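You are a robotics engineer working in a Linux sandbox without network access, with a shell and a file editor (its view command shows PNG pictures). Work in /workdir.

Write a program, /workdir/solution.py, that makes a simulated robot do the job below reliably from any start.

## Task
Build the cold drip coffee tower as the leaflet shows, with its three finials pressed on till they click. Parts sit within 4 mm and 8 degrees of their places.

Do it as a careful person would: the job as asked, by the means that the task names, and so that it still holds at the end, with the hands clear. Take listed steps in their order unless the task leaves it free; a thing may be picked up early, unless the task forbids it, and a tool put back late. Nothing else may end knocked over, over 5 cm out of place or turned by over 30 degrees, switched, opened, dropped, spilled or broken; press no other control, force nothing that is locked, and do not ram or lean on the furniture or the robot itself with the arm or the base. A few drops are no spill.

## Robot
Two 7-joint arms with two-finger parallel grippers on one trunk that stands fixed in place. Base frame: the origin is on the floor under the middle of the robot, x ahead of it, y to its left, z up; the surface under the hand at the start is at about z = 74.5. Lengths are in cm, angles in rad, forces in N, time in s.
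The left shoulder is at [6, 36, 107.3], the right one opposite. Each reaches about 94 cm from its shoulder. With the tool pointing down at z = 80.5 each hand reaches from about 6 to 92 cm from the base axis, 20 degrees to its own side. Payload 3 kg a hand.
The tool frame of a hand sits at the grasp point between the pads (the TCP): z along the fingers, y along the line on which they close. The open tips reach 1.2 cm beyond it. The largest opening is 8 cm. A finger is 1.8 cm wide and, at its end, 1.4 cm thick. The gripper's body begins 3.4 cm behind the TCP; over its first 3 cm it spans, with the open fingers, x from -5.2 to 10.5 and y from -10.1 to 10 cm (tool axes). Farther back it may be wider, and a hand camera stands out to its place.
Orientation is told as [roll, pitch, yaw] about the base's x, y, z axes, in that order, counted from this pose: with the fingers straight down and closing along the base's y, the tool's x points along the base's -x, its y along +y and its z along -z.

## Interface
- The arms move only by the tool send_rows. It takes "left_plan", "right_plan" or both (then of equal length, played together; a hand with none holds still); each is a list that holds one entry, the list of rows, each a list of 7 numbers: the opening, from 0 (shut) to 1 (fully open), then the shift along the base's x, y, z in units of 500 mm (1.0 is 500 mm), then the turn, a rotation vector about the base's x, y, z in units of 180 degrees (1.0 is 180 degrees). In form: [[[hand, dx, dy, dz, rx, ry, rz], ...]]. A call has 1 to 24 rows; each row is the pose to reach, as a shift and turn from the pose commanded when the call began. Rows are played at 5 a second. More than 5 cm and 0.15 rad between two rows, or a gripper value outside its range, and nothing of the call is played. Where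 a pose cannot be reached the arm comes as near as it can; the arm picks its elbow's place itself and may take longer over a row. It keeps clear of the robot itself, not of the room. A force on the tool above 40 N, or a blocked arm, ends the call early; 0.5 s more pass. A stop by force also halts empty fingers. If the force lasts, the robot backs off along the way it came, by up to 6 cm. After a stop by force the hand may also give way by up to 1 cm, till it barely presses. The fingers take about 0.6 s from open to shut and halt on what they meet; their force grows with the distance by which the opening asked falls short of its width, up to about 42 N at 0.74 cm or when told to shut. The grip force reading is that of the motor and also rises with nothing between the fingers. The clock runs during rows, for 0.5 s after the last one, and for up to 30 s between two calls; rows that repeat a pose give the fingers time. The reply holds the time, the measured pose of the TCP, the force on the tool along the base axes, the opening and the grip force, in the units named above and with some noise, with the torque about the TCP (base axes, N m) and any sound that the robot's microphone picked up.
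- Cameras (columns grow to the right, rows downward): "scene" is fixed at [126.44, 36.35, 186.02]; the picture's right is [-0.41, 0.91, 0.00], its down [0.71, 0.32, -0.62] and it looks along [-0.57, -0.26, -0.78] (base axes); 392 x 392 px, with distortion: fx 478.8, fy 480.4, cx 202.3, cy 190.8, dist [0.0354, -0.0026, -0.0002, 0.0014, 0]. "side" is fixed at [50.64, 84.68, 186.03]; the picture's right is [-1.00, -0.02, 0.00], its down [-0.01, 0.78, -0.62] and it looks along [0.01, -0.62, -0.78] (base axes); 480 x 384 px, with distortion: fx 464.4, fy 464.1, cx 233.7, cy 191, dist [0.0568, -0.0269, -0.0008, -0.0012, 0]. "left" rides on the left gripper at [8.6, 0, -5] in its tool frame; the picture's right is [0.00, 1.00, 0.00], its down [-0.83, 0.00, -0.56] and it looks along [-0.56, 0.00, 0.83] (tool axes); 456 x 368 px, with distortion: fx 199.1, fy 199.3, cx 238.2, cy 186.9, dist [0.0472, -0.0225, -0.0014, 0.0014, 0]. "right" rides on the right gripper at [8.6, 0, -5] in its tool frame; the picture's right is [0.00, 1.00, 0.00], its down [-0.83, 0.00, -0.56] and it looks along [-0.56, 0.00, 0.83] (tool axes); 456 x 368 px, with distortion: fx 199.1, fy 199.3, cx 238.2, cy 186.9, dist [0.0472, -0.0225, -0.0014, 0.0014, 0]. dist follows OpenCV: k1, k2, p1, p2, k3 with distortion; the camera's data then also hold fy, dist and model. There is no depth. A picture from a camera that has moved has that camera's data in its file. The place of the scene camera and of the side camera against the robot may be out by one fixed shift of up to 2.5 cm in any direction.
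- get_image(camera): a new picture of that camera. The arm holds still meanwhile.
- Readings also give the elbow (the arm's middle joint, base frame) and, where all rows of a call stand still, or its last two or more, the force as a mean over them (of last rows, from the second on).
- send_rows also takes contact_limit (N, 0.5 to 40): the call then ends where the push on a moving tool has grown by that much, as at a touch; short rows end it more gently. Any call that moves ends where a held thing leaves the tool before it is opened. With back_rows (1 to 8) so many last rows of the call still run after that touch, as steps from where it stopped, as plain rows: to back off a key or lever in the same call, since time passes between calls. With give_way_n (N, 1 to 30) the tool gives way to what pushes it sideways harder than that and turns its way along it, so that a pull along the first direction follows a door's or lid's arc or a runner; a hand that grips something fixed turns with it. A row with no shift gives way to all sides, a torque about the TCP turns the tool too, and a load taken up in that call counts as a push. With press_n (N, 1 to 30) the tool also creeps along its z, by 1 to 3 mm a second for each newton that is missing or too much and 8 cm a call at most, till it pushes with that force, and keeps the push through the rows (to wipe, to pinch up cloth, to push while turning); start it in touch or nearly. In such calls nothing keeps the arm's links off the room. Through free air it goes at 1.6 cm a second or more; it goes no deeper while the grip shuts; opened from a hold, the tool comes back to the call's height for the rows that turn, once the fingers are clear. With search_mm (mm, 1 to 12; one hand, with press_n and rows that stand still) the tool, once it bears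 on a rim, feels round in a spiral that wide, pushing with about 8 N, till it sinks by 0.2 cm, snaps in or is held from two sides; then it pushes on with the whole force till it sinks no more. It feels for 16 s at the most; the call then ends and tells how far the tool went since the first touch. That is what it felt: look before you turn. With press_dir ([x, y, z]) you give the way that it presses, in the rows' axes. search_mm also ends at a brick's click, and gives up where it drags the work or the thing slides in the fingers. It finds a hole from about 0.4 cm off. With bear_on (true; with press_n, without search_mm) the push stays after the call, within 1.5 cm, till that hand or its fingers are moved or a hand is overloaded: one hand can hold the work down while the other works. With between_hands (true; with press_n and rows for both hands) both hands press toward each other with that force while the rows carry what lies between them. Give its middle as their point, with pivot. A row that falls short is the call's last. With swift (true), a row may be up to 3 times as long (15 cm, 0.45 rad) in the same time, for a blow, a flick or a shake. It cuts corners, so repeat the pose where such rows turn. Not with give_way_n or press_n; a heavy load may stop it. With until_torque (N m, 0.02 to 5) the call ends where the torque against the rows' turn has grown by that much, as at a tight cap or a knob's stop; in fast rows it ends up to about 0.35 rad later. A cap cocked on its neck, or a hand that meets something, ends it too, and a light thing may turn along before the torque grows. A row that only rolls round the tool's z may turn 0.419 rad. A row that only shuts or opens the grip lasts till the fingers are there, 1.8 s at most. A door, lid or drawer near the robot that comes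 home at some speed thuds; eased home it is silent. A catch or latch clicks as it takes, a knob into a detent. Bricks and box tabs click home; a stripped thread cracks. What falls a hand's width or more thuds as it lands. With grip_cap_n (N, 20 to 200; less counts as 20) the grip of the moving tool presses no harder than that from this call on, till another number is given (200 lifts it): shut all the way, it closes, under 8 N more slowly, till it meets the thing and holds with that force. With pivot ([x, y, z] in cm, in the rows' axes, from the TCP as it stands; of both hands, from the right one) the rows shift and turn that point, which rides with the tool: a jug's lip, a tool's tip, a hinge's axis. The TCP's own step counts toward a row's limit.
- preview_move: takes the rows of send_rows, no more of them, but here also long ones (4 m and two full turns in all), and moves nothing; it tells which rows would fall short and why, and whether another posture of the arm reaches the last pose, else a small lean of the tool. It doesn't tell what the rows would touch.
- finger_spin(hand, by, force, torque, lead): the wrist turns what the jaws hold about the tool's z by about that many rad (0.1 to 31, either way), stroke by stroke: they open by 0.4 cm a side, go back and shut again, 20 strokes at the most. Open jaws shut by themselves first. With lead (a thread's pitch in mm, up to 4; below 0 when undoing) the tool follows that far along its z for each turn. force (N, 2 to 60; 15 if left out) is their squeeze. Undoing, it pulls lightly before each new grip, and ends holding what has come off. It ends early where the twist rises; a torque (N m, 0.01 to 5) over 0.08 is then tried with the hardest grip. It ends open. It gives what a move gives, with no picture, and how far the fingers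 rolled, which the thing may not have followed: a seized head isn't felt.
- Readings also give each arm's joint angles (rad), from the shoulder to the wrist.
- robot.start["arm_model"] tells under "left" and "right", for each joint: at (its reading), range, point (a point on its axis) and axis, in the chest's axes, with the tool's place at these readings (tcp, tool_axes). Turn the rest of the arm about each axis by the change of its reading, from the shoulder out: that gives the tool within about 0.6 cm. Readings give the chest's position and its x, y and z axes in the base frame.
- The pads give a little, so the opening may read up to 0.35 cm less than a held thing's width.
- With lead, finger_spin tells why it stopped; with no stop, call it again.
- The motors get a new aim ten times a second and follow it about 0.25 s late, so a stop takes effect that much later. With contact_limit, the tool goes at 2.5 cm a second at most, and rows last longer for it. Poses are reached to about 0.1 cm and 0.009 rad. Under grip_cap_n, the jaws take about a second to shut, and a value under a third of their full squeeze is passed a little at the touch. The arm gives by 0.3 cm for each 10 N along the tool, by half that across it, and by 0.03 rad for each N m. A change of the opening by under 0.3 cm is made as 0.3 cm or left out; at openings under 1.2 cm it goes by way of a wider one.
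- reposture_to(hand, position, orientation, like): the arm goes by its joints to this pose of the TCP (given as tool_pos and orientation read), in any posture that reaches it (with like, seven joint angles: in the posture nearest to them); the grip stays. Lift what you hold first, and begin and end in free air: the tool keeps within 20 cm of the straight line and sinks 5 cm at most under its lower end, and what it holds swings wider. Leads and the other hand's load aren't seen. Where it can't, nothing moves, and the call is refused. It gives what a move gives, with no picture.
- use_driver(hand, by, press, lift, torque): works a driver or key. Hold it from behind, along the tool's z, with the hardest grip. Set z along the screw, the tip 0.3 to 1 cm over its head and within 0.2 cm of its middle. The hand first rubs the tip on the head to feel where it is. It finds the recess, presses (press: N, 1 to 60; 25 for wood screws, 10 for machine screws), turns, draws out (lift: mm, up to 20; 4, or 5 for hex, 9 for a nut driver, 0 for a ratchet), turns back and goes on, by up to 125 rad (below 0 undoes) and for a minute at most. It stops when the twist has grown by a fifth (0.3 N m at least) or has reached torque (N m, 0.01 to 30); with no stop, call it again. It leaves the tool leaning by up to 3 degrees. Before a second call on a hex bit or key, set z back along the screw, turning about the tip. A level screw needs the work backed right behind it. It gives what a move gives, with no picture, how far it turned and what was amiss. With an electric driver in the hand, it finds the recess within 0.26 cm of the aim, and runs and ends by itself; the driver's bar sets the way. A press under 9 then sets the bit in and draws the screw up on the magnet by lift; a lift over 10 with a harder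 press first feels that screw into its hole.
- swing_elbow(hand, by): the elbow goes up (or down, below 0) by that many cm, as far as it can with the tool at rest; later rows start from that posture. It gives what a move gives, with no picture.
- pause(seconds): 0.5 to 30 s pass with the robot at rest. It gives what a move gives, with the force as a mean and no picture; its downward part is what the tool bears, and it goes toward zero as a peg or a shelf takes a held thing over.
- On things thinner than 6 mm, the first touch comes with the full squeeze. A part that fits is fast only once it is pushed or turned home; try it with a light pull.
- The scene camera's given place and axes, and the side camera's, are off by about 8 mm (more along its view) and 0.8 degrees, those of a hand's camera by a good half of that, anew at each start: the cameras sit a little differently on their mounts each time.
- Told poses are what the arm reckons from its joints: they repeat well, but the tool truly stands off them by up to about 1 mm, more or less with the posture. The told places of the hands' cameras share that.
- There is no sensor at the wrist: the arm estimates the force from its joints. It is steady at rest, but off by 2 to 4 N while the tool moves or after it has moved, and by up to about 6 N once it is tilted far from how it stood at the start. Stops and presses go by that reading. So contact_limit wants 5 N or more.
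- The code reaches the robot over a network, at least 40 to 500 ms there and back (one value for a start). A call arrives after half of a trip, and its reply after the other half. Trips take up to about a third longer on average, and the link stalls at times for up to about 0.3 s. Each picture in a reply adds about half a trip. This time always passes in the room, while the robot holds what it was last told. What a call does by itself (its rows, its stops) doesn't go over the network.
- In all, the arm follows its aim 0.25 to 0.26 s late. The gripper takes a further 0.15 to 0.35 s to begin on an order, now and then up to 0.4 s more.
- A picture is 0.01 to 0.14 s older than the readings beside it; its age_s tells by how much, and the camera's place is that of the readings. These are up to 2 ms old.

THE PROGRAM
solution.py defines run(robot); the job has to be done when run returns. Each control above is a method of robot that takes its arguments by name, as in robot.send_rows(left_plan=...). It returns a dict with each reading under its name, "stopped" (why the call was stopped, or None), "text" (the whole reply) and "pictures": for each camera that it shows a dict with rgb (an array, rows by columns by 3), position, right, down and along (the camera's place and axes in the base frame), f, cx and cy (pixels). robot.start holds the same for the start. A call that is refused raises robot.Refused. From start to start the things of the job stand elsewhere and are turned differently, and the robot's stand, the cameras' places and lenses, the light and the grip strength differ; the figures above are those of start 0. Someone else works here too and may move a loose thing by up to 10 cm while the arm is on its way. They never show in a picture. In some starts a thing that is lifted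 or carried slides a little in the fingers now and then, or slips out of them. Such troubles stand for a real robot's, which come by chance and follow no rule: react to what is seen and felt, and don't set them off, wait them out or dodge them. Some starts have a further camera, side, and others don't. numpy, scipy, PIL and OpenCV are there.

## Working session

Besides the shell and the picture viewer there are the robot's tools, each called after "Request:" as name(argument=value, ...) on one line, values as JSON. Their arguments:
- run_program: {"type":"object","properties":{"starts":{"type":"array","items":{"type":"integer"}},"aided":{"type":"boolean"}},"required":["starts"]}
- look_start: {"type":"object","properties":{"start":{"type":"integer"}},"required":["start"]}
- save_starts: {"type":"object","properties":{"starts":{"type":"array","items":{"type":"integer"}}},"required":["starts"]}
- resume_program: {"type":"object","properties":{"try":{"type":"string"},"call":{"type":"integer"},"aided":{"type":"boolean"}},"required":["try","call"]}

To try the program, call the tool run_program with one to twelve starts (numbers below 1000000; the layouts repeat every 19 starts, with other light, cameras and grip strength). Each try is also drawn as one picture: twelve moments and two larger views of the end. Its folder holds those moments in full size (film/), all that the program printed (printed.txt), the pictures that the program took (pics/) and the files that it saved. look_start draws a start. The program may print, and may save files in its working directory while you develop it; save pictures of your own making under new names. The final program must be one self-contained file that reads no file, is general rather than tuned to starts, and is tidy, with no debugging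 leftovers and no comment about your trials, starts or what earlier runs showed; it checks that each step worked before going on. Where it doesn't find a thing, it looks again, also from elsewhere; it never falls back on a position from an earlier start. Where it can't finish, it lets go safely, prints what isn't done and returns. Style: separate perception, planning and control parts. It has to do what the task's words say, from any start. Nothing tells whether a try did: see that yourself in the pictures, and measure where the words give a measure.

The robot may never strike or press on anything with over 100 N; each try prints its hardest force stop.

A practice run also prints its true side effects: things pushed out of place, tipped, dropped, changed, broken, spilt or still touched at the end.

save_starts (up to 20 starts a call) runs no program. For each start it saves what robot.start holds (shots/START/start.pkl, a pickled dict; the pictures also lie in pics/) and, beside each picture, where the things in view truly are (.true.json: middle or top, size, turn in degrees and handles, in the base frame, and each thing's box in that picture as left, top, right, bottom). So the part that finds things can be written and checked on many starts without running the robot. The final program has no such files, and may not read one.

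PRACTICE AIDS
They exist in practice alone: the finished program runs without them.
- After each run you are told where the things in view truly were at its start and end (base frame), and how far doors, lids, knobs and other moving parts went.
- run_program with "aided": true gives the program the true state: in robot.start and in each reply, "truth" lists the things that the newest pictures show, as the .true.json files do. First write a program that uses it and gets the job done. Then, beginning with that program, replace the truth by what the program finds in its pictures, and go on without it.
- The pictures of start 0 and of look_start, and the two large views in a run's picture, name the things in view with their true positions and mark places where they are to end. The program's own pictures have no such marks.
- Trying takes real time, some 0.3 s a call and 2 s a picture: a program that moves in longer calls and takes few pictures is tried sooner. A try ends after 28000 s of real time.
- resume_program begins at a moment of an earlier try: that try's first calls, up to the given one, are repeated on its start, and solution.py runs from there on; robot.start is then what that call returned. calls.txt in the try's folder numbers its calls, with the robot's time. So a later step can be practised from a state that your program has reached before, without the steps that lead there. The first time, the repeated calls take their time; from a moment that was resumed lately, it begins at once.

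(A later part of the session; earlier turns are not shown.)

```bash
cd /workdir && ls && wc -l src/*.py && cat mk.py && cat src/a_head.py src/b_kit.py
```

```text
__pycache__
ba.py
cache
cam.py
dev.py
explib.py
geo.py
lay.py
main.py
mk.py
mounts.pkl
o1.txt
o2.txt
ph.py
pics
prof.py
runs
sheet.py
shots
show.py
solution.py
src
start0
t1.py
t10.py
t11.py
t12.py
t13.py
t14.py
t15.py
t2.py
t3.py
t4.py
t5.py
t6.py
t7.py
t8.py
t9.py
up.py
v
   86 src/a_head.py
  198 src/b_kit.py
  157 src/c_cam.py
  144 src/d_fit.py
  111 src/e_col.py
  270 src/f_find.py
   92 src/h_kin.py
 1058 total
import glob
open('/workdir/main.py','w').write(''.join(open(f).read() for f in sorted(glob.glob('/workdir/src/*.py'))))
"""Builds the cold drip coffee tower with two arms and the cameras on their hands.

Lengths are in cm, angles in rad, forces in N. A pose is a 4 x 4 matrix in the
robot's base frame. The z axis of a part is its axis of revolution and its origin
is the end that is lowest in the finished tower.

The file has five sections: geometry, the kit, perception, planning and control.
"""
import itertools
from dataclasses import dataclass, field

import cv2
import numpy as np
from scipy import ndimage
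from scipy.spatial.transform import Rotation

# ======================================================================================
# Geometry
# ======================================================================================

EX, EY, UP = np.eye(3)
TOOL_DOWN = np.diag([-1.0, 1.0, -1.0])


def unit(v):
    v = np.asarray(v, float)
    return v / np.maximum(np.linalg.norm(v, axis=-1, keepdims=True), 1e-12)


def turn(rotvec):
    return Rotation.from_rotvec(rotvec).as_matrix()


def rotvec(axes):
    return Rotation.from_matrix(axes).as_rotvec()


def make_pose(position=(0, 0, 0), axes=np.eye(3)):
    position, axes = np.asarray(position, float), np.asarray(axes, float)
    pose = np.zeros(np.broadcast_shapes(position.shape[:-1], axes.shape[:-2]) + (4, 4))
    pose[..., :3, :3], pose[..., :3, 3], pose[..., 3, 3] = axes, position, 1
    return pose


def inverse(pose):
    back = np.swapaxes(pose[..., :3, :3], -1, -2)
    return make_pose(-(back @ pose[..., :3, 3:])[..., 0], back)


def shifted(pose, shift):
    return make_pose(pose[..., :3, 3] + shift, pose[..., :3, :3])


def to_world(pose, points):
    return points @ np.swapaxes(pose[..., :3, :3], -1, -2) + pose[..., None, :3, 3]


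def to_local(pose, points):
    return (points - pose[:3, 3]) @ pose[:3, :3]


def heading(angle):
    return np.stack([np.cos(angle), np.sin(angle), np.zeros_like(angle, float)], -1)


def swing(start, end):
    """The shortest rotation that takes one direction into another."""
    cross = np.cross(start, end)
    sine = np.linalg.norm(cross, axis=-1, keepdims=True)
    cosine = np.sum(start * end, -1, keepdims=True)
    return turn(np.where(sine > 1e-9, unit(cross), EX) * np.arctan2(sine, cosine))


def angle_between(a, b):
    return np.arccos(np.clip(np.sum(a * b, -1), -1, 1))


def tool_axes(yaw, pitch=0.0):
    """The fingers point down, pitched so that the camera looks more steeply, then yawed."""
    return turn(UP * yaw) @ turn(EY * pitch) @ TOOL_DOWN


def lattice(*ranges):
    return np.stack(np.meshgrid(*ranges, indexing="ij"), -1)


# ======================================================================================
# The kit
# ======================================================================================

TABLE, MAT, BOARD, DARK, LIGHT, BRASS, GLASS, WHITE, SHADE = range(9)
LOOKS_LIKE = {BOARD: [BOARD, DARK], DARK: [DARK, BOARD], LIGHT: [LIGHT, DARK], BRASS: [BRASS, LIGHT, DARK, WHITE],
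              GLASS: [GLASS, WHITE], WHITE: [WHITE, GLASS], SHADE: [DARK]}
PIN_CIRCLE = 6.2
PIN_PLACES = PIN_CIRCLE * heading(np.radians([0.0, 120.0, 240.0]))


class Solid:
    """A solid of revolution from its outline: rows of radius, height and the colour up to the next row."""

    STEP, MARGIN = 0.05, 4.0

    def __init__(self, outline, offset=(0, 0, 0)):
        self.corners = np.array(outline, float)[:, :2]
        self.colours = np.array(outline)[:, 2].astype(int)
        self.offset = np.array(offset, float)
        self.sides = np.roll(self.corners, -1, 0) - self.corners
        self.normals = unit(self.sides[:, ::-1] * [1, -1])
        self.real = (self.corners[:, 0] > 0) | (self.sides[:, 0] > 0)
        self.low = np.array([0, self.corners[:, 1].min() - self.MARGIN])
        self.high = self.corners.max(0) + self.MARGIN
        grid = lattice(*[np.arange(a, b + self.STEP, self.STEP) for a, b in zip(self.low, self.high)])
        distance, inside = np.full(grid.shape[:2], np.inf), np.zeros(grid.shape[:2], bool)
        for start, side in zip(self.corners[self.real], self.sides[self.real]):
            along = np.clip((grid - start) @ side / (side @ side), 0, 1)
            distance = np.minimum(distance, np.linalg.norm(grid - start - along[..., None] * side, axis=-1))
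            if side[1]:
                share = (grid[..., 1] + 1e-4 - start[1]) / side[1]
                inside ^= (share >= 0) & (share < 1) & (grid[..., 0] < start[0] + share * side[0])
        self.field = np.where(inside, -distance, distance).astype(np.float32)

    def distance(self, points):
        """Signed distance to the surface; no more than a lower bound beyond the margin."""
        local = points - self.offset.astype(points.dtype)
        row = np.hypot(local[..., 0], local[..., 1]) / self.STEP + 0.5
        column = (local[..., 2] - self.low[1]) / self.STEP + 0.5
        rows, columns = self.field.shape
        return self.field[np.minimum(row, rows - 1).astype(int), np.clip(column, 0, columns - 1).astype(int)]

    def surface(self, spacing):
        """Points spread over the surface, with their normals and colours."""
        points, normals, colours = [], [], []
        for k in np.flatnonzero(self.real):
            count = max(1, round(np.linalg.norm(self.sides[k]) / spacing))
            for j in range(count):
                radius, height = self.corners[k] + self.sides[k] * (j + 0.5) / count
                around = max(3, round(2 * np.pi * radius / spacing))
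                out = heading((np.arange(around) + 0.5 * j) * 2 * np.pi / around)
                points.append(self.offset + radius * out + height * UP)
                normals.append(self.normals[k, 0] * out + self.normals[k, 1] * UP)
                colours.append(np.full(around, self.colours[k]))
        return np.concatenate(points), np.concatenate(normals), np.concatenate(colours)


@dataclass(eq=False)
class Kind:
    """What all parts of one sort have in common."""
    name: str
    solids: list
    rings: tuple = ()  # further circles that show as edges: radius, height, x, y
    grips: tuple = ()  # where the jaws may close across the axis: height and width
    keyed: bool = False  # whether its turn about its own axis matters

    def __post_init__(self):
        self.radius = self.solids[0].corners[:, 0].max()
        self.height = max(solid.corners[:, 1].max() for solid in self.solids)
        self.middle = UP * self.height / 2
        self.reach = float(np.hypot(self.radius, self.height / 2))
        spacing = np.clip(self.radius / 4, 0.45, 1.3)
        self.skin, self.normals, self.colours = map(np.concatenate, zip(*[s.surface(spacing) for s in self.solids]))
        self.colour = int(np.bincount(self.colours)[:SHADE].argmax())

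    def rest_height(self, axes):
        """How high the middle is when the part lies on a flat top with its axis along these directions."""
        radius, height = (self.solids[0].corners - [0, self.height / 2]).T
        rise = axes[..., 2:]
        return (radius * np.sqrt(np.maximum(1 - rise ** 2, 0)) - height * rise).max(-1)

    def distance(self, points):
        return np.min([solid.distance(points) for solid in self.solids], 0)


def post_kind(name, body, length, colour):
    outline = [(0, 0, BRASS), (1, 0, BRASS), (1, 1.3, colour), (1, body, colour), (0.45, body, BRASS),
               (0.45, length, BRASS), (0, length, BRASS)]
    return Kind(name, [Solid(outline)], grips=((body - 0.6, 2.0), (body - 1.6, 2.0)))


BASE = Kind("base", [
    Solid([(0, 0, SHADE), (8.8, 0, BOARD), (8.8, 1.85, BOARD), (8.45, 2.2, BOARD), (0, 2.2, BOARD)]),
    Solid([(3.22, 2.2, BRASS), (3.67, 2.2, BRASS), (3.67, 2.7, BRASS), (3.22, 2.7, BRASS)]),
    *[Solid([(0, 2.2, BRASS), (0.45, 2.2, BRASS), (0.45, 3.7, BRASS), (0, 3.7, BRASS)], at) for at in PIN_PLACES],
], keyed=True)
DECK = Kind("deck", [Solid([(2, 0, BOARD), (7.7, 0, BOARD), (7.7, 0.8, BOARD), (2, 0.8, BOARD)])],
            rings=tuple((0.51, 0.8, x, y) for x, y, _ in PIN_PLACES), keyed=True)
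SHORT_POST = post_kind("short post", 10.5, 12.7, DARK)
LONG_POST = post_kind("long post", 12.2, 13.9, LIGHT)
CARAFE = Kind("carafe", [Solid([
    (0, 0, GLASS), (3.0, 0, GLASS), (3.0, 4.8, GLASS), (2.3, 6.0, GLASS), (2.3, 6.2, BOARD), (2.45, 6.2, BOARD),
    (2.45, 6.8, BOARD), (2.3, 6.8, GLASS), (2.35, 7.6, GLASS), (0, 7.6, GLASS)])], grips=((4.0, 6.0), (4.6, 6.0)))
GROUNDS_GLASS = Kind("grounds glass", [Solid([
    (0, 0, WHITE), (0.35, 0, WHITE), (0.35, 0.7, WHITE), (1.7, 1.4, GLASS), (1.8, 2.6, GLASS), (2.75, 2.6, GLASS),
    (2.75, 8.4, BRASS), (2.8, 8.8, GLASS), (0, 8.8, GLASS)])], grips=((7.3, 5.55), (6.2, 5.55)))
FLASK = Kind("flask", [Solid([
    (0, 0, BRASS), (0.55, 0, BRASS), (0.55, 2.2, BRASS), (1.7, 3.0, GLASS), (1.8, 4.0, GLASS), (2.95, 4.0, GLASS),
    (2.95, 11.4, BRASS), (3.0, 11.8, GLASS), (0, 11.8, GLASS)])], grips=((10.3, 5.95), (9.0, 5.95)))
STONE = Kind("filter stone", [Solid([
    (0, 0, WHITE), (2.35, 0, WHITE), (2.35, 0.4, WHITE), (0.15, 0.4, GLASS), (0.15, 6.0, GLASS), (0.65, 6.0, GLASS),
    (0.65, 7.2, GLASS), (0, 7.2, GLASS)])], grips=((7.2, 1.3), (6.7, 1.3)))
LID = Kind("lid", [Solid([
    (0, 0, BOARD), (2.6, 0, BOARD), (2.6, 0.8, BOARD), (3.1, 0.8, BOARD), (3.1, 1.3, BOARD), (0.85, 1.3, BOARD),
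    (0.85, 3.0, BOARD), (0, 3.0, BOARD)])], grips=((2.7, 1.7),))
FINIAL = Kind("finial", [Solid([
    (0, 0, SHADE), (0.5, 0, BRASS), (1, 0, BRASS), (1, 1.2, BRASS), (0.9, 1.58, BRASS), (0.68, 1.87, BRASS),
    (0.36, 2.05, BRASS), (0, 2.1, BRASS)])], grips=((1.4, 2.0), (1.0, 2.0)))
HOLDER = Kind("holder", [Solid([(1.9, 0, LIGHT), (2.7, 0, LIGHT), (2.7, 3.5, LIGHT), (1.9, 3.5, SHADE)])])


@dataclass(eq=False)
class Part:
    kind: Kind
    pose: np.ndarray
    score: float = 0.0  # how well the pictures bore this pose out, 0 to 1

    @property
    def axis(self):
        return self.pose[:3, 2]

    @property
    def centre(self):
        return self.pose[:3, 3] + self.axis * self.kind.height / 2

    @property
    def reach(self):
        return self.kind.reach

    def distance(self, points):
        return self.kind.distance(to_local(self.pose.astype(points.dtype), points))

    def patches(self):
        """Groups of points on the surface, each with the materials that may show within it."""
        skin = to_world(self.pose, self.kind.skin + 0.2 * self.kind.normals)
        return [(skin[self.kind.colours == colour], LOOKS_LIKE[colour]) for colour in np.unique(self.kind.colours)]


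class Prism:
    """A convex section in the local x-z plane, drawn out along y to both sides."""

    def __init__(self, pose, section, half_width):
        self.pose, self.half_width = pose, half_width
        self.section = np.array(section, np.float32)
        self.normals = unit((np.roll(self.section, -1, 0) - self.section)[:, ::-1] * [1, -1]).astype(np.float32)
        middle = (self.section.min(0) + self.section.max(0)) / 2
        self.centre = to_world(pose, np.array([[middle[0], 0, middle[1]]]))[0]
        self.reach = np.hypot(np.linalg.norm(self.section - middle, axis=1).max(), half_width)

    def distance(self, points):
        local = to_local(self.pose.astype(points.dtype), points)
        faces = (local[..., ::2] @ self.normals.T - (self.section * self.normals).sum(1)).max(-1)
        return np.maximum(faces, np.abs(local[..., 1]) - self.half_width)

    def patches(self):
        corners = [(x, side * self.half_width, z) for x, z in self.section for side in (-1, 1)]
        return [(to_world(self.pose, np.array(corners)), list(range(BOARD, SHADE)))]


MAT_HEIGHT = 1.0
LEAFLET_SECTION = [(-0.3, 0), (19.3, 0), (19.3, 1), (16.5, 27.2), (14.7, 27.2), (-0.3, 1)]
LEAFLET_HALF_WIDTH = 21.0


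@dataclass
class Bench:
    """What is known of the table and of all that stands on it."""
    height: float
    outline: np.ndarray = None
    mats: list = field(default_factory=list)
    fixtures: list = field(default_factory=list)
    parts: list = field(default_factory=list)

    def things(self, *without):
        return [thing for thing in self.fixtures + self.parts if not any(thing is other for other in without)]

    def floor(self, points):
        """The height of the table or the mat under these points."""
        level = points * [1, 1, 0] + UP * (self.height + MAT_HEIGHT / 2)
        return self.height + MAT_HEIGHT * np.any([np.zeros(level.shape[:-1], bool)] + [mat.distance(level) < 0 for mat in self.mats], 0)

    def inset(self, points):
        """How far within the table's edge these points lie."""
        inward = unit((np.roll(self.outline, -1, 0) - self.outline)[:, ::-1] * [-1, 1])
        return (points[..., :2] @ inward.T - (self.outline * inward).sum(1)).min(-1)
```

```bash
cd /workdir && cat src/c_cam.py src/d_fit.py
```

```text
# ======================================================================================
# Perception
# ======================================================================================

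# ---- Cameras -------------------------------------------------------------------------

CAMERA_IN_TOOL = make_pose([8.6, 0, -5], np.array([[0, 1, 0], [-0.8272, 0, -0.562], [-0.562, 0, 0.8272]]).T)
PAD_SPOTS = np.array([[0.2, -4.41, 0.11], [0.2, 4.41, 0.11]])  # middles of the open black pads
FINGER_BLOCKS = [((1.35, -0.7), ((-0.15, 1.55), (-0.15, 1.85))), ((-0.7, -5.0), ((-0.1, 1.85), (-0.3, 3.6)))]


def sample(image, pixels, interpolation=cv2.INTER_LINEAR):
    """The image's values at an array of pixels of any shape."""
    flat = pixels.reshape(-1, 2).astype(np.float32)
    padded = np.concatenate([flat, np.zeros((-len(flat) % 512 + 512, 2), np.float32)])
    values = cv2.remap(image, padded.reshape(-1, 512, 2), None, interpolation, borderMode=cv2.BORDER_REPLICATE)
    return values.reshape(len(padded), -1)[:len(flat)].reshape(pixels.shape[:-1] + image.shape[2:])


class View:
    """A picture from a hand camera, with the poses of the camera and the tool."""

    def __init__(self, picture, mount=np.eye(4), gap=8.0, load=None):
        self.rgb = picture["rgb"]
        self.size = np.array(self.rgb.shape[1::-1])
        self.focal = np.array([picture["f"], picture.get("fy", picture["f"])], float)
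        self.centre = np.array([picture["cx"], picture["cy"]], float)
        self.dist = np.array(picture.get("dist", np.zeros(5)), float)
        left, _, right = np.linalg.svd(np.array([picture["right"], picture["down"], picture["along"]], float).T)
        self.told = make_pose(picture["position"], left @ right)
        self.tool = self.told @ inverse(CAMERA_IN_TOOL)
        self.gap, self.load = gap, load  # the hand's opening, and the part in it with its pose in the tool
        self.edges = self.colours = self.clear = None
        self.set_mount(mount)

    def set_mount(self, mount):
        self.pose = self.told @ mount
        self.eye, self.clear = self.pose[:3, 3], None

    def project(self, points):
        local = (points - self.eye.astype(points.dtype)) @ self.pose[:3, :3].astype(points.dtype)
        depth = np.maximum(local[..., 2], 1e-3)
        x, y = np.clip(local[..., 0] / depth, -9, 9), np.clip(local[..., 1] / depth, -9, 9)
        k1, k2, p1, p2, k3 = self.dist.tolist()
        r2 = np.minimum(x * x + y * y, 2.6)
        gain = 1 + r2 * (k1 + r2 * (k2 + r2 * k3))
        u = x * gain + 2 * p1 * x * y + p2 * (r2 + 2 * x * x)
        v = y * gain + p1 * (r2 + 2 * y * y) + 2 * p2 * x * y
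        return (np.stack([u, v], -1) * self.focal + self.centre).astype(points.dtype)

    def rays(self, pixels):
        matrix = np.array([[self.focal[0], 0, self.centre[0]], [0, self.focal[1], self.centre[1]], [0, 0, 1]])
        flat = cv2.undistortPoints(np.asarray(pixels, float).reshape(-1, 1, 2), matrix, self.dist)[:, 0]
        return unit(np.c_[flat, np.ones(len(flat))] @ self.pose[:3, :3].T)

    def shows(self, pixels):
        """Which pixels lie within the picture and beside the hand."""
        if self.clear is None:
            clear = np.zeros(self.rgb.shape[:2], np.uint8)
            clear[4:-4, 4:-4] = 1
            for side, (depths, widths) in itertools.product((-1, 1), FINGER_BLOCKS):
                corners = [(x, side * (self.gap / 2 + y), z) for x in (-1.05, 1.05) for z, ys in zip(depths, widths) for y in ys]
                hull = cv2.convexHull(self.project(to_world(self.tool, np.array(corners))).round().astype(np.int32))
                cv2.fillConvexPoly(clear, hull, 0)
            clear[-20:] = 0
            self.clear = clear
        return sample(self.clear, pixels, cv2.INTER_NEAREST) > 0


def find_pads(views):
    """Where the two black finger pads lie in the pictures of an open hand."""
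    top = int(views[0].project(to_world(views[0].tool, PAD_SPOTS))[0, 1]) - 66
    brightness = np.median([view.rgb[top:top + 115] for view in views], 0).max(2)
    spots = []
    for guess in views[0].project(to_world(views[0].tool, PAD_SPOTS)):
        first = int(guess[0]) - 70
        window = brightness[:, first:first + 140]
        dark, light = np.percentile(window, [3, 50])
        share = np.clip(((dark + light) / 2 - window) / (0.3 * (light - dark)) + 0.5, 0, 1)
        labels, _ = ndimage.label(share > 0.5)
        largest = labels == 1 + np.argmax(np.bincount(labels.ravel())[1:])
        row, column = ndimage.center_of_mass(share * ndimage.binary_dilation(largest))
        spots.append([first + column, top + row])
    return np.array(spots)


def table_texture(view, grid, blur):
    """The table's pattern as this view shows it on a grid, and how far to trust each cell."""
    pixels = view.project(grid)
    grey = sample(np.log(view.rgb.mean(2, dtype=np.float32) + 12), pixels, cv2.INTER_CUBIC)
    band = cv2.GaussianBlur(grey, (0, 0), blur) - cv2.GaussianBlur(grey, (0, 0), 2.5 * blur)
    band /= np.sqrt(cv2.blur(band * band, (int(12 * blur) | 1,) * 2) + 1e-4)
    steep = -unit(grid - view.eye)[..., 2] > 0.55
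    return band, (view.shows(pixels) & steep).astype(np.float32)


def table_equations(views, middle, height, step, blur):
    """Normal equations for the mount (6) and the table's height that make the views agree."""
    span = np.arange(-40, 40, step)
    grid = lattice(middle[0] + span, middle[1] + span, [height])[:, :, 0].astype(np.float32)
    bands, seen = map(np.array, zip(*[table_texture(view, grid, blur) for view in views]))
    window = (int(12 * blur) | 1,) * 2
    trust = seen.copy()
    for _ in range(2):
        total = (bands * trust).sum(0)
        for i, band in enumerate(bands):
            others = total - band * trust[i]
            match = cv2.blur(band * others, window) / np.sqrt(cv2.blur(others * others, window) + 0.05)
            trust[i] = seen[i] * np.clip((match - 0.45) / 0.35, 0.001, 1)
    weight = trust.sum(0) + 1e-6
    mosaic = (bands * trust).sum(0) / weight
    slope = np.stack(np.gradient(mosaic, step), -1)
    cells = (weight > 1.5) & (np.linalg.norm(slope, axis=-1) > 0.4 / (blur * step))
    slope, trust = slope[cells], trust[:, cells]
    error = bands[:, cells] - mosaic[cells]
    trust = trust / (1 + (error / 0.7) ** 2)
    rows = []
    for view in views:
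        ray = grid[cells] - view.eye
        pull = np.c_[slope, -(slope * ray[:, :2]).sum(1) / ray[:, 2]]
        rows.append(np.c_[-pull @ view.pose[:3, :3], -np.cross(ray, pull) @ view.pose[:3, :3], pull[:, 2]])
    rows = np.array(rows)
    rows -= (rows * trust[..., None]).sum(0) / (trust.sum(0) + 1e-6)[:, None]
    rows, error, trust = rows.reshape(-1, 7), error.ravel(), trust.ravel() * 0.05 / blur ** 2
    return (rows * trust[:, None]).T @ rows, (rows * trust[:, None]).T @ error


def pad_equations(view, pads):
    """Normal equations for the mount that put the finger pads where the pictures show them."""
    spots = to_world(view.tool, PAD_SPOTS)
    now = view.project(spots)
    rows = np.zeros((4, 7))
    for k, nudge in enumerate(np.eye(6) * 1e-4):
        moved = view.pose @ inverse(make_pose(nudge[:3], turn(nudge[3:]))) @ inverse(view.pose)
        rows[:, k] = (view.project(to_world(moved, spots)) - now).ravel() / 1e-4
    return PADW * rows.T @ rows, PADW * rows.T @ (now - pads).ravel()

PADW=4.0

def calibrate(views, table_z):
    """How a hand camera truly sits on its mount, and the table's height; corrects the views."""
    pads, mount = find_pads(views), np.eye(4)
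    middle = np.mean([view.eye for view in views], 0)
    damping = np.diag([1, 1, 1, 3e3, 3e3, 3e3, 1.0])
    for step, blur in [(None, None)] + [(0.4, 1.6)] * 3 + [(0.3, 1.2)] * 3 + [(0.2, 1.0)] * 3:
        matrix, vector = pad_equations(views[0], pads)
        if step:
            more = table_equations(views, middle, table_z, step, blur)
            matrix, vector = matrix + more[0], vector + more[1]
        change = -np.linalg.solve(matrix + damping * (1 if step else [1, 1, 1, 1e4, 1e4, 1e4, 1]), vector)
        mount, table_z = mount @ make_pose(change[:3], turn(change[3:6])), table_z + change[6]
        for view in views:
            view.set_mount(mount)
        if DBG: print(step,mount[:3,3],np.degrees(rotvec(mount[:3,:3])),table_z)
    return mount, table_z

DBG=False
# ---- Fitting a part to the edges in pictures -----------------------------------------

SIGHT_STEPS = np.r_[0.15, 0.3, 0.5, 0.75, np.arange(1.0, 8, 0.5), np.arange(8.0, 30, 0.8)].astype(np.float32)


def hidden(points, eye, things):
    """Which of the points lie behind one of the things, seen from the eye."""
    lengths = np.linalg.norm(eye - points, axis=1)
    towards = (eye - points) / lengths[:, None]
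    covered = np.zeros(len(points), bool)
    for thing in things:
        along = np.clip(((thing.centre - points) * towards).sum(1), 0, lengths)
        near = ~covered & (np.linalg.norm(points + along[:, None] * towards - thing.centre, axis=1) < thing.reach)
        if near.any():
            steps = SIGHT_STEPS[(SIGHT_STEPS > along[near].min() - thing.reach) & (SIGHT_STEPS < along[near].max() + thing.reach)]
            steps = np.minimum(steps, lengths[near, None] - 2)
            probes = (points[near, None] + steps[..., None] * towards[near, None]).astype(np.float32)
            covered[near] = (thing.distance(probes) < -0.06).any(1)
    return covered


def load_of(view):
    return [Part(view.load.kind, view.tool @ view.load.pose)] if view.load else []


def circle(radius, centre, spacing):
    count = int(np.clip(2 * np.pi * radius / spacing, 10, 64))
    out = heading(np.arange(count) * 2 * np.pi / count)
    return centre + radius * out, np.cross(UP, out), out


def contour(kind, eye, spacing):
    """Where the part has edges when seen from the eye, in its own frame: points and tangents."""
    points, tangents = [], []
    for solid in kind.solids:
        rel = eye - solid.offset
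        off_axis, bearing = max(np.hypot(*rel[:2]), 1e-6), np.arctan2(rel[1], rel[0])
        for k, (radius, height) in enumerate(solid.corners):
            normal, before = solid.normals[k], solid.normals[k - 1]
            bend = before[0] * normal[1] - before[1] * normal[0]
            if radius > 0 and (bend > 0.1 or solid.colours[k] != solid.colours[k - 1]):
                at, along, out = circle(radius, solid.offset + height * UP, spacing)
                facing = [((n[0] * out + n[1] * UP) * (eye - at)).sum(1) > 0 for n in (normal, before)]
                crisp = bend > 0.65 or solid.colours[k] != solid.colours[k - 1]
                shows = facing[0] | facing[1] if crisp else facing[0] ^ facing[1]
                points.append(at[shows]), tangents.append(along[shows])
            length = np.linalg.norm(solid.sides[k])
            if solid.real[k] and normal[0] > 0.3 and length > 0.3:
                count = max(1, round(length / spacing))
                radii, heights = (solid.corners[k] + np.outer(np.arange(count) + 0.5, solid.sides[k]) / count).T
                cosine = (radii - normal[1] * (rel[2] - heights) / normal[0]) / off_axis
                exists = np.abs(cosine) < 0.95
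                for sign in (-1, 1):
                    out = heading(bearing + sign * np.arccos(cosine[exists]))
                    points.append(solid.offset + radii[exists, None] * out + heights[exists, None] * UP)
                    tangents.append((solid.sides[k, 0] * out + solid.sides[k, 1] * UP) / length)
    for radius, height, x, y in kind.rings:
        at, along, _ = circle(radius, np.array([x, y, height]), spacing / 2)
        points.append(at), tangents.append(along)
    return np.concatenate(points), np.concatenate(tangents)


def visible_contour(kind, pose, view, things, spacing=None):
    """The stretch of the contour that this view shows: points and tangents in the part's frame."""
    eye = to_local(pose, view.eye)
    points, tangents = contour(kind, eye, spacing or max(0.25, 4.5 * np.linalg.norm(eye - kind.middle) / view.focal[0]))
    world = to_world(pose, points)
    shows = view.shows(view.project(world))
    shows[shows] = ~hidden(world[shows], view.eye, [Part(kind, pose), *things])
    return points[shows], tangents[shows]


def edge_image(view):
    """The picture in channels in which a step's size tells how plain an edge is."""
    if view.edges is None:
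        red, green, blue = np.moveaxis(np.sqrt(view.rgb.astype(np.float32) + 8), -1, 0)
        view.edges = np.dstack([(red + green + blue) / 3, 1.5 * (red - green), green - blue])
    return view.edges


def find_edges(view, points, tangents, span):
    """Searches across the contour. Gives its pixels and normals, and the three best edges for each point."""
    pixels = view.project(points)
    along = unit(view.project(points + 0.01 * tangents) - pixels)
    across = along[:, ::-1] * [1, -1]
    offsets = np.arange(-span - 1.25, span + 1.3, 0.5)
    strips = pixels[:, None, None] + offsets[:, None, None] * across[:, None, None] + np.array([[-1.0], [0], [1]]) * along[:, None, None]
    values = sample(edge_image(view), strips, cv2.INTER_CUBIC).mean(2)
    step = np.linalg.norm(values[:, 3:] - values[:, :-3], axis=-1)
    before, middle, after = step[:, :-2], step[:, 1:-1], step[:, 2:]
    peaks = np.where((middle > before) & (middle >= after), middle, 0)
    where = offsets[1:-4] + 0.75 + 0.25 * (before - after) / np.minimum(before - 2 * middle + after, -1e-6)
    best = np.argsort(-peaks, axis=1)[:, :3]
    strength = np.take_along_axis(peaks, best, 1) ** 2
    return pixels, across, np.take_along_axis(where, best, 1) * (strength > 0), strength / (strength + 0.6 ** 2)


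def pixel_slopes(view, points, across):
    """How far a point's image moves along the normal for each cm that it moves along x, y, z."""
    moved = view.project(points[:, None] + 0.01 * np.eye(3)) - view.project(points)[:, None]
    return (moved * across[:, None]).sum(-1) / 0.01


def fit_pose(kind, start, views, things, stiffness, blurs=(3.0, 2.0, 1.2, 0.8, 0.6), carriers=None):
    """Moves a part till its contours lie on the edges in the views.

    The stiffness ties it to its start: 6 x 6, for a shift of its middle and a turn about that.
    With carriers, one pose for each view, the part's pose is relative to these.
    Gives the pose and the share of the contour that lies on edges.
    """
    screens = [things + ([] if carriers else load_of(view)) for view in views]
    pose, carriers = start, carriers or [np.eye(4)] * len(views)
    for stage, blur in enumerate(blurs):
        if stage in (0, 2):
            contours = [visible_contour(kind, c @ pose, view, s) for view, c, s in zip(views, carriers, screens)]
        centre = to_world(pose, kind.middle[None])[0]
        found = []
        for view, carrier, (points, tangents) in zip(views, carriers, contours):
            if len(points):
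                placed = carrier @ pose
                world = to_world(placed, points)
                _, across, offsets, strengths = find_edges(view, world, tangents @ placed[:3, :3].T, np.ceil(2.5 * blur))
                slopes = pixel_slopes(view, world, across) @ carrier[:3, :3]
                found.append((np.c_[slopes, np.cross(to_world(pose, points) - centre, slopes)], offsets, strengths))
        if not found:
            return start, 0.0
        rows, offsets, strengths = map(np.concatenate, zip(*found))
        drift = np.r_[centre - to_world(start, kind.middle[None])[0], rotvec(pose[:3, :3] @ start[:3, :3].T)]
        change = np.zeros(6)
        for _ in range(4):
            likeness = strengths * np.exp(-0.5 * ((offsets - (rows @ change)[:, None]) / blur) ** 2)
            weights = likeness / (likeness.sum(1, keepdims=True) + 0.15) / max(blur, 0.8) ** 2
            change = np.linalg.solve((rows.T * weights.sum(1)) @ rows + stiffness,
                                     rows.T @ (weights * offsets).sum(1) - stiffness @ drift)
        axes = turn(change[3:]) @ pose[:3, :3]
        pose = make_pose(centre + change[:3] - axes @ kind.middle, axes)
    return pose, float(likeness.max(1).mean())


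def spring(shift, lean, spin=1.0):
    """A stiffness from how far the pose may be off along, and about, the three axes."""
    return np.diag(1 / np.r_[np.broadcast_to(shift, 3), np.broadcast_to(lean, 2), spin] ** 2)
```

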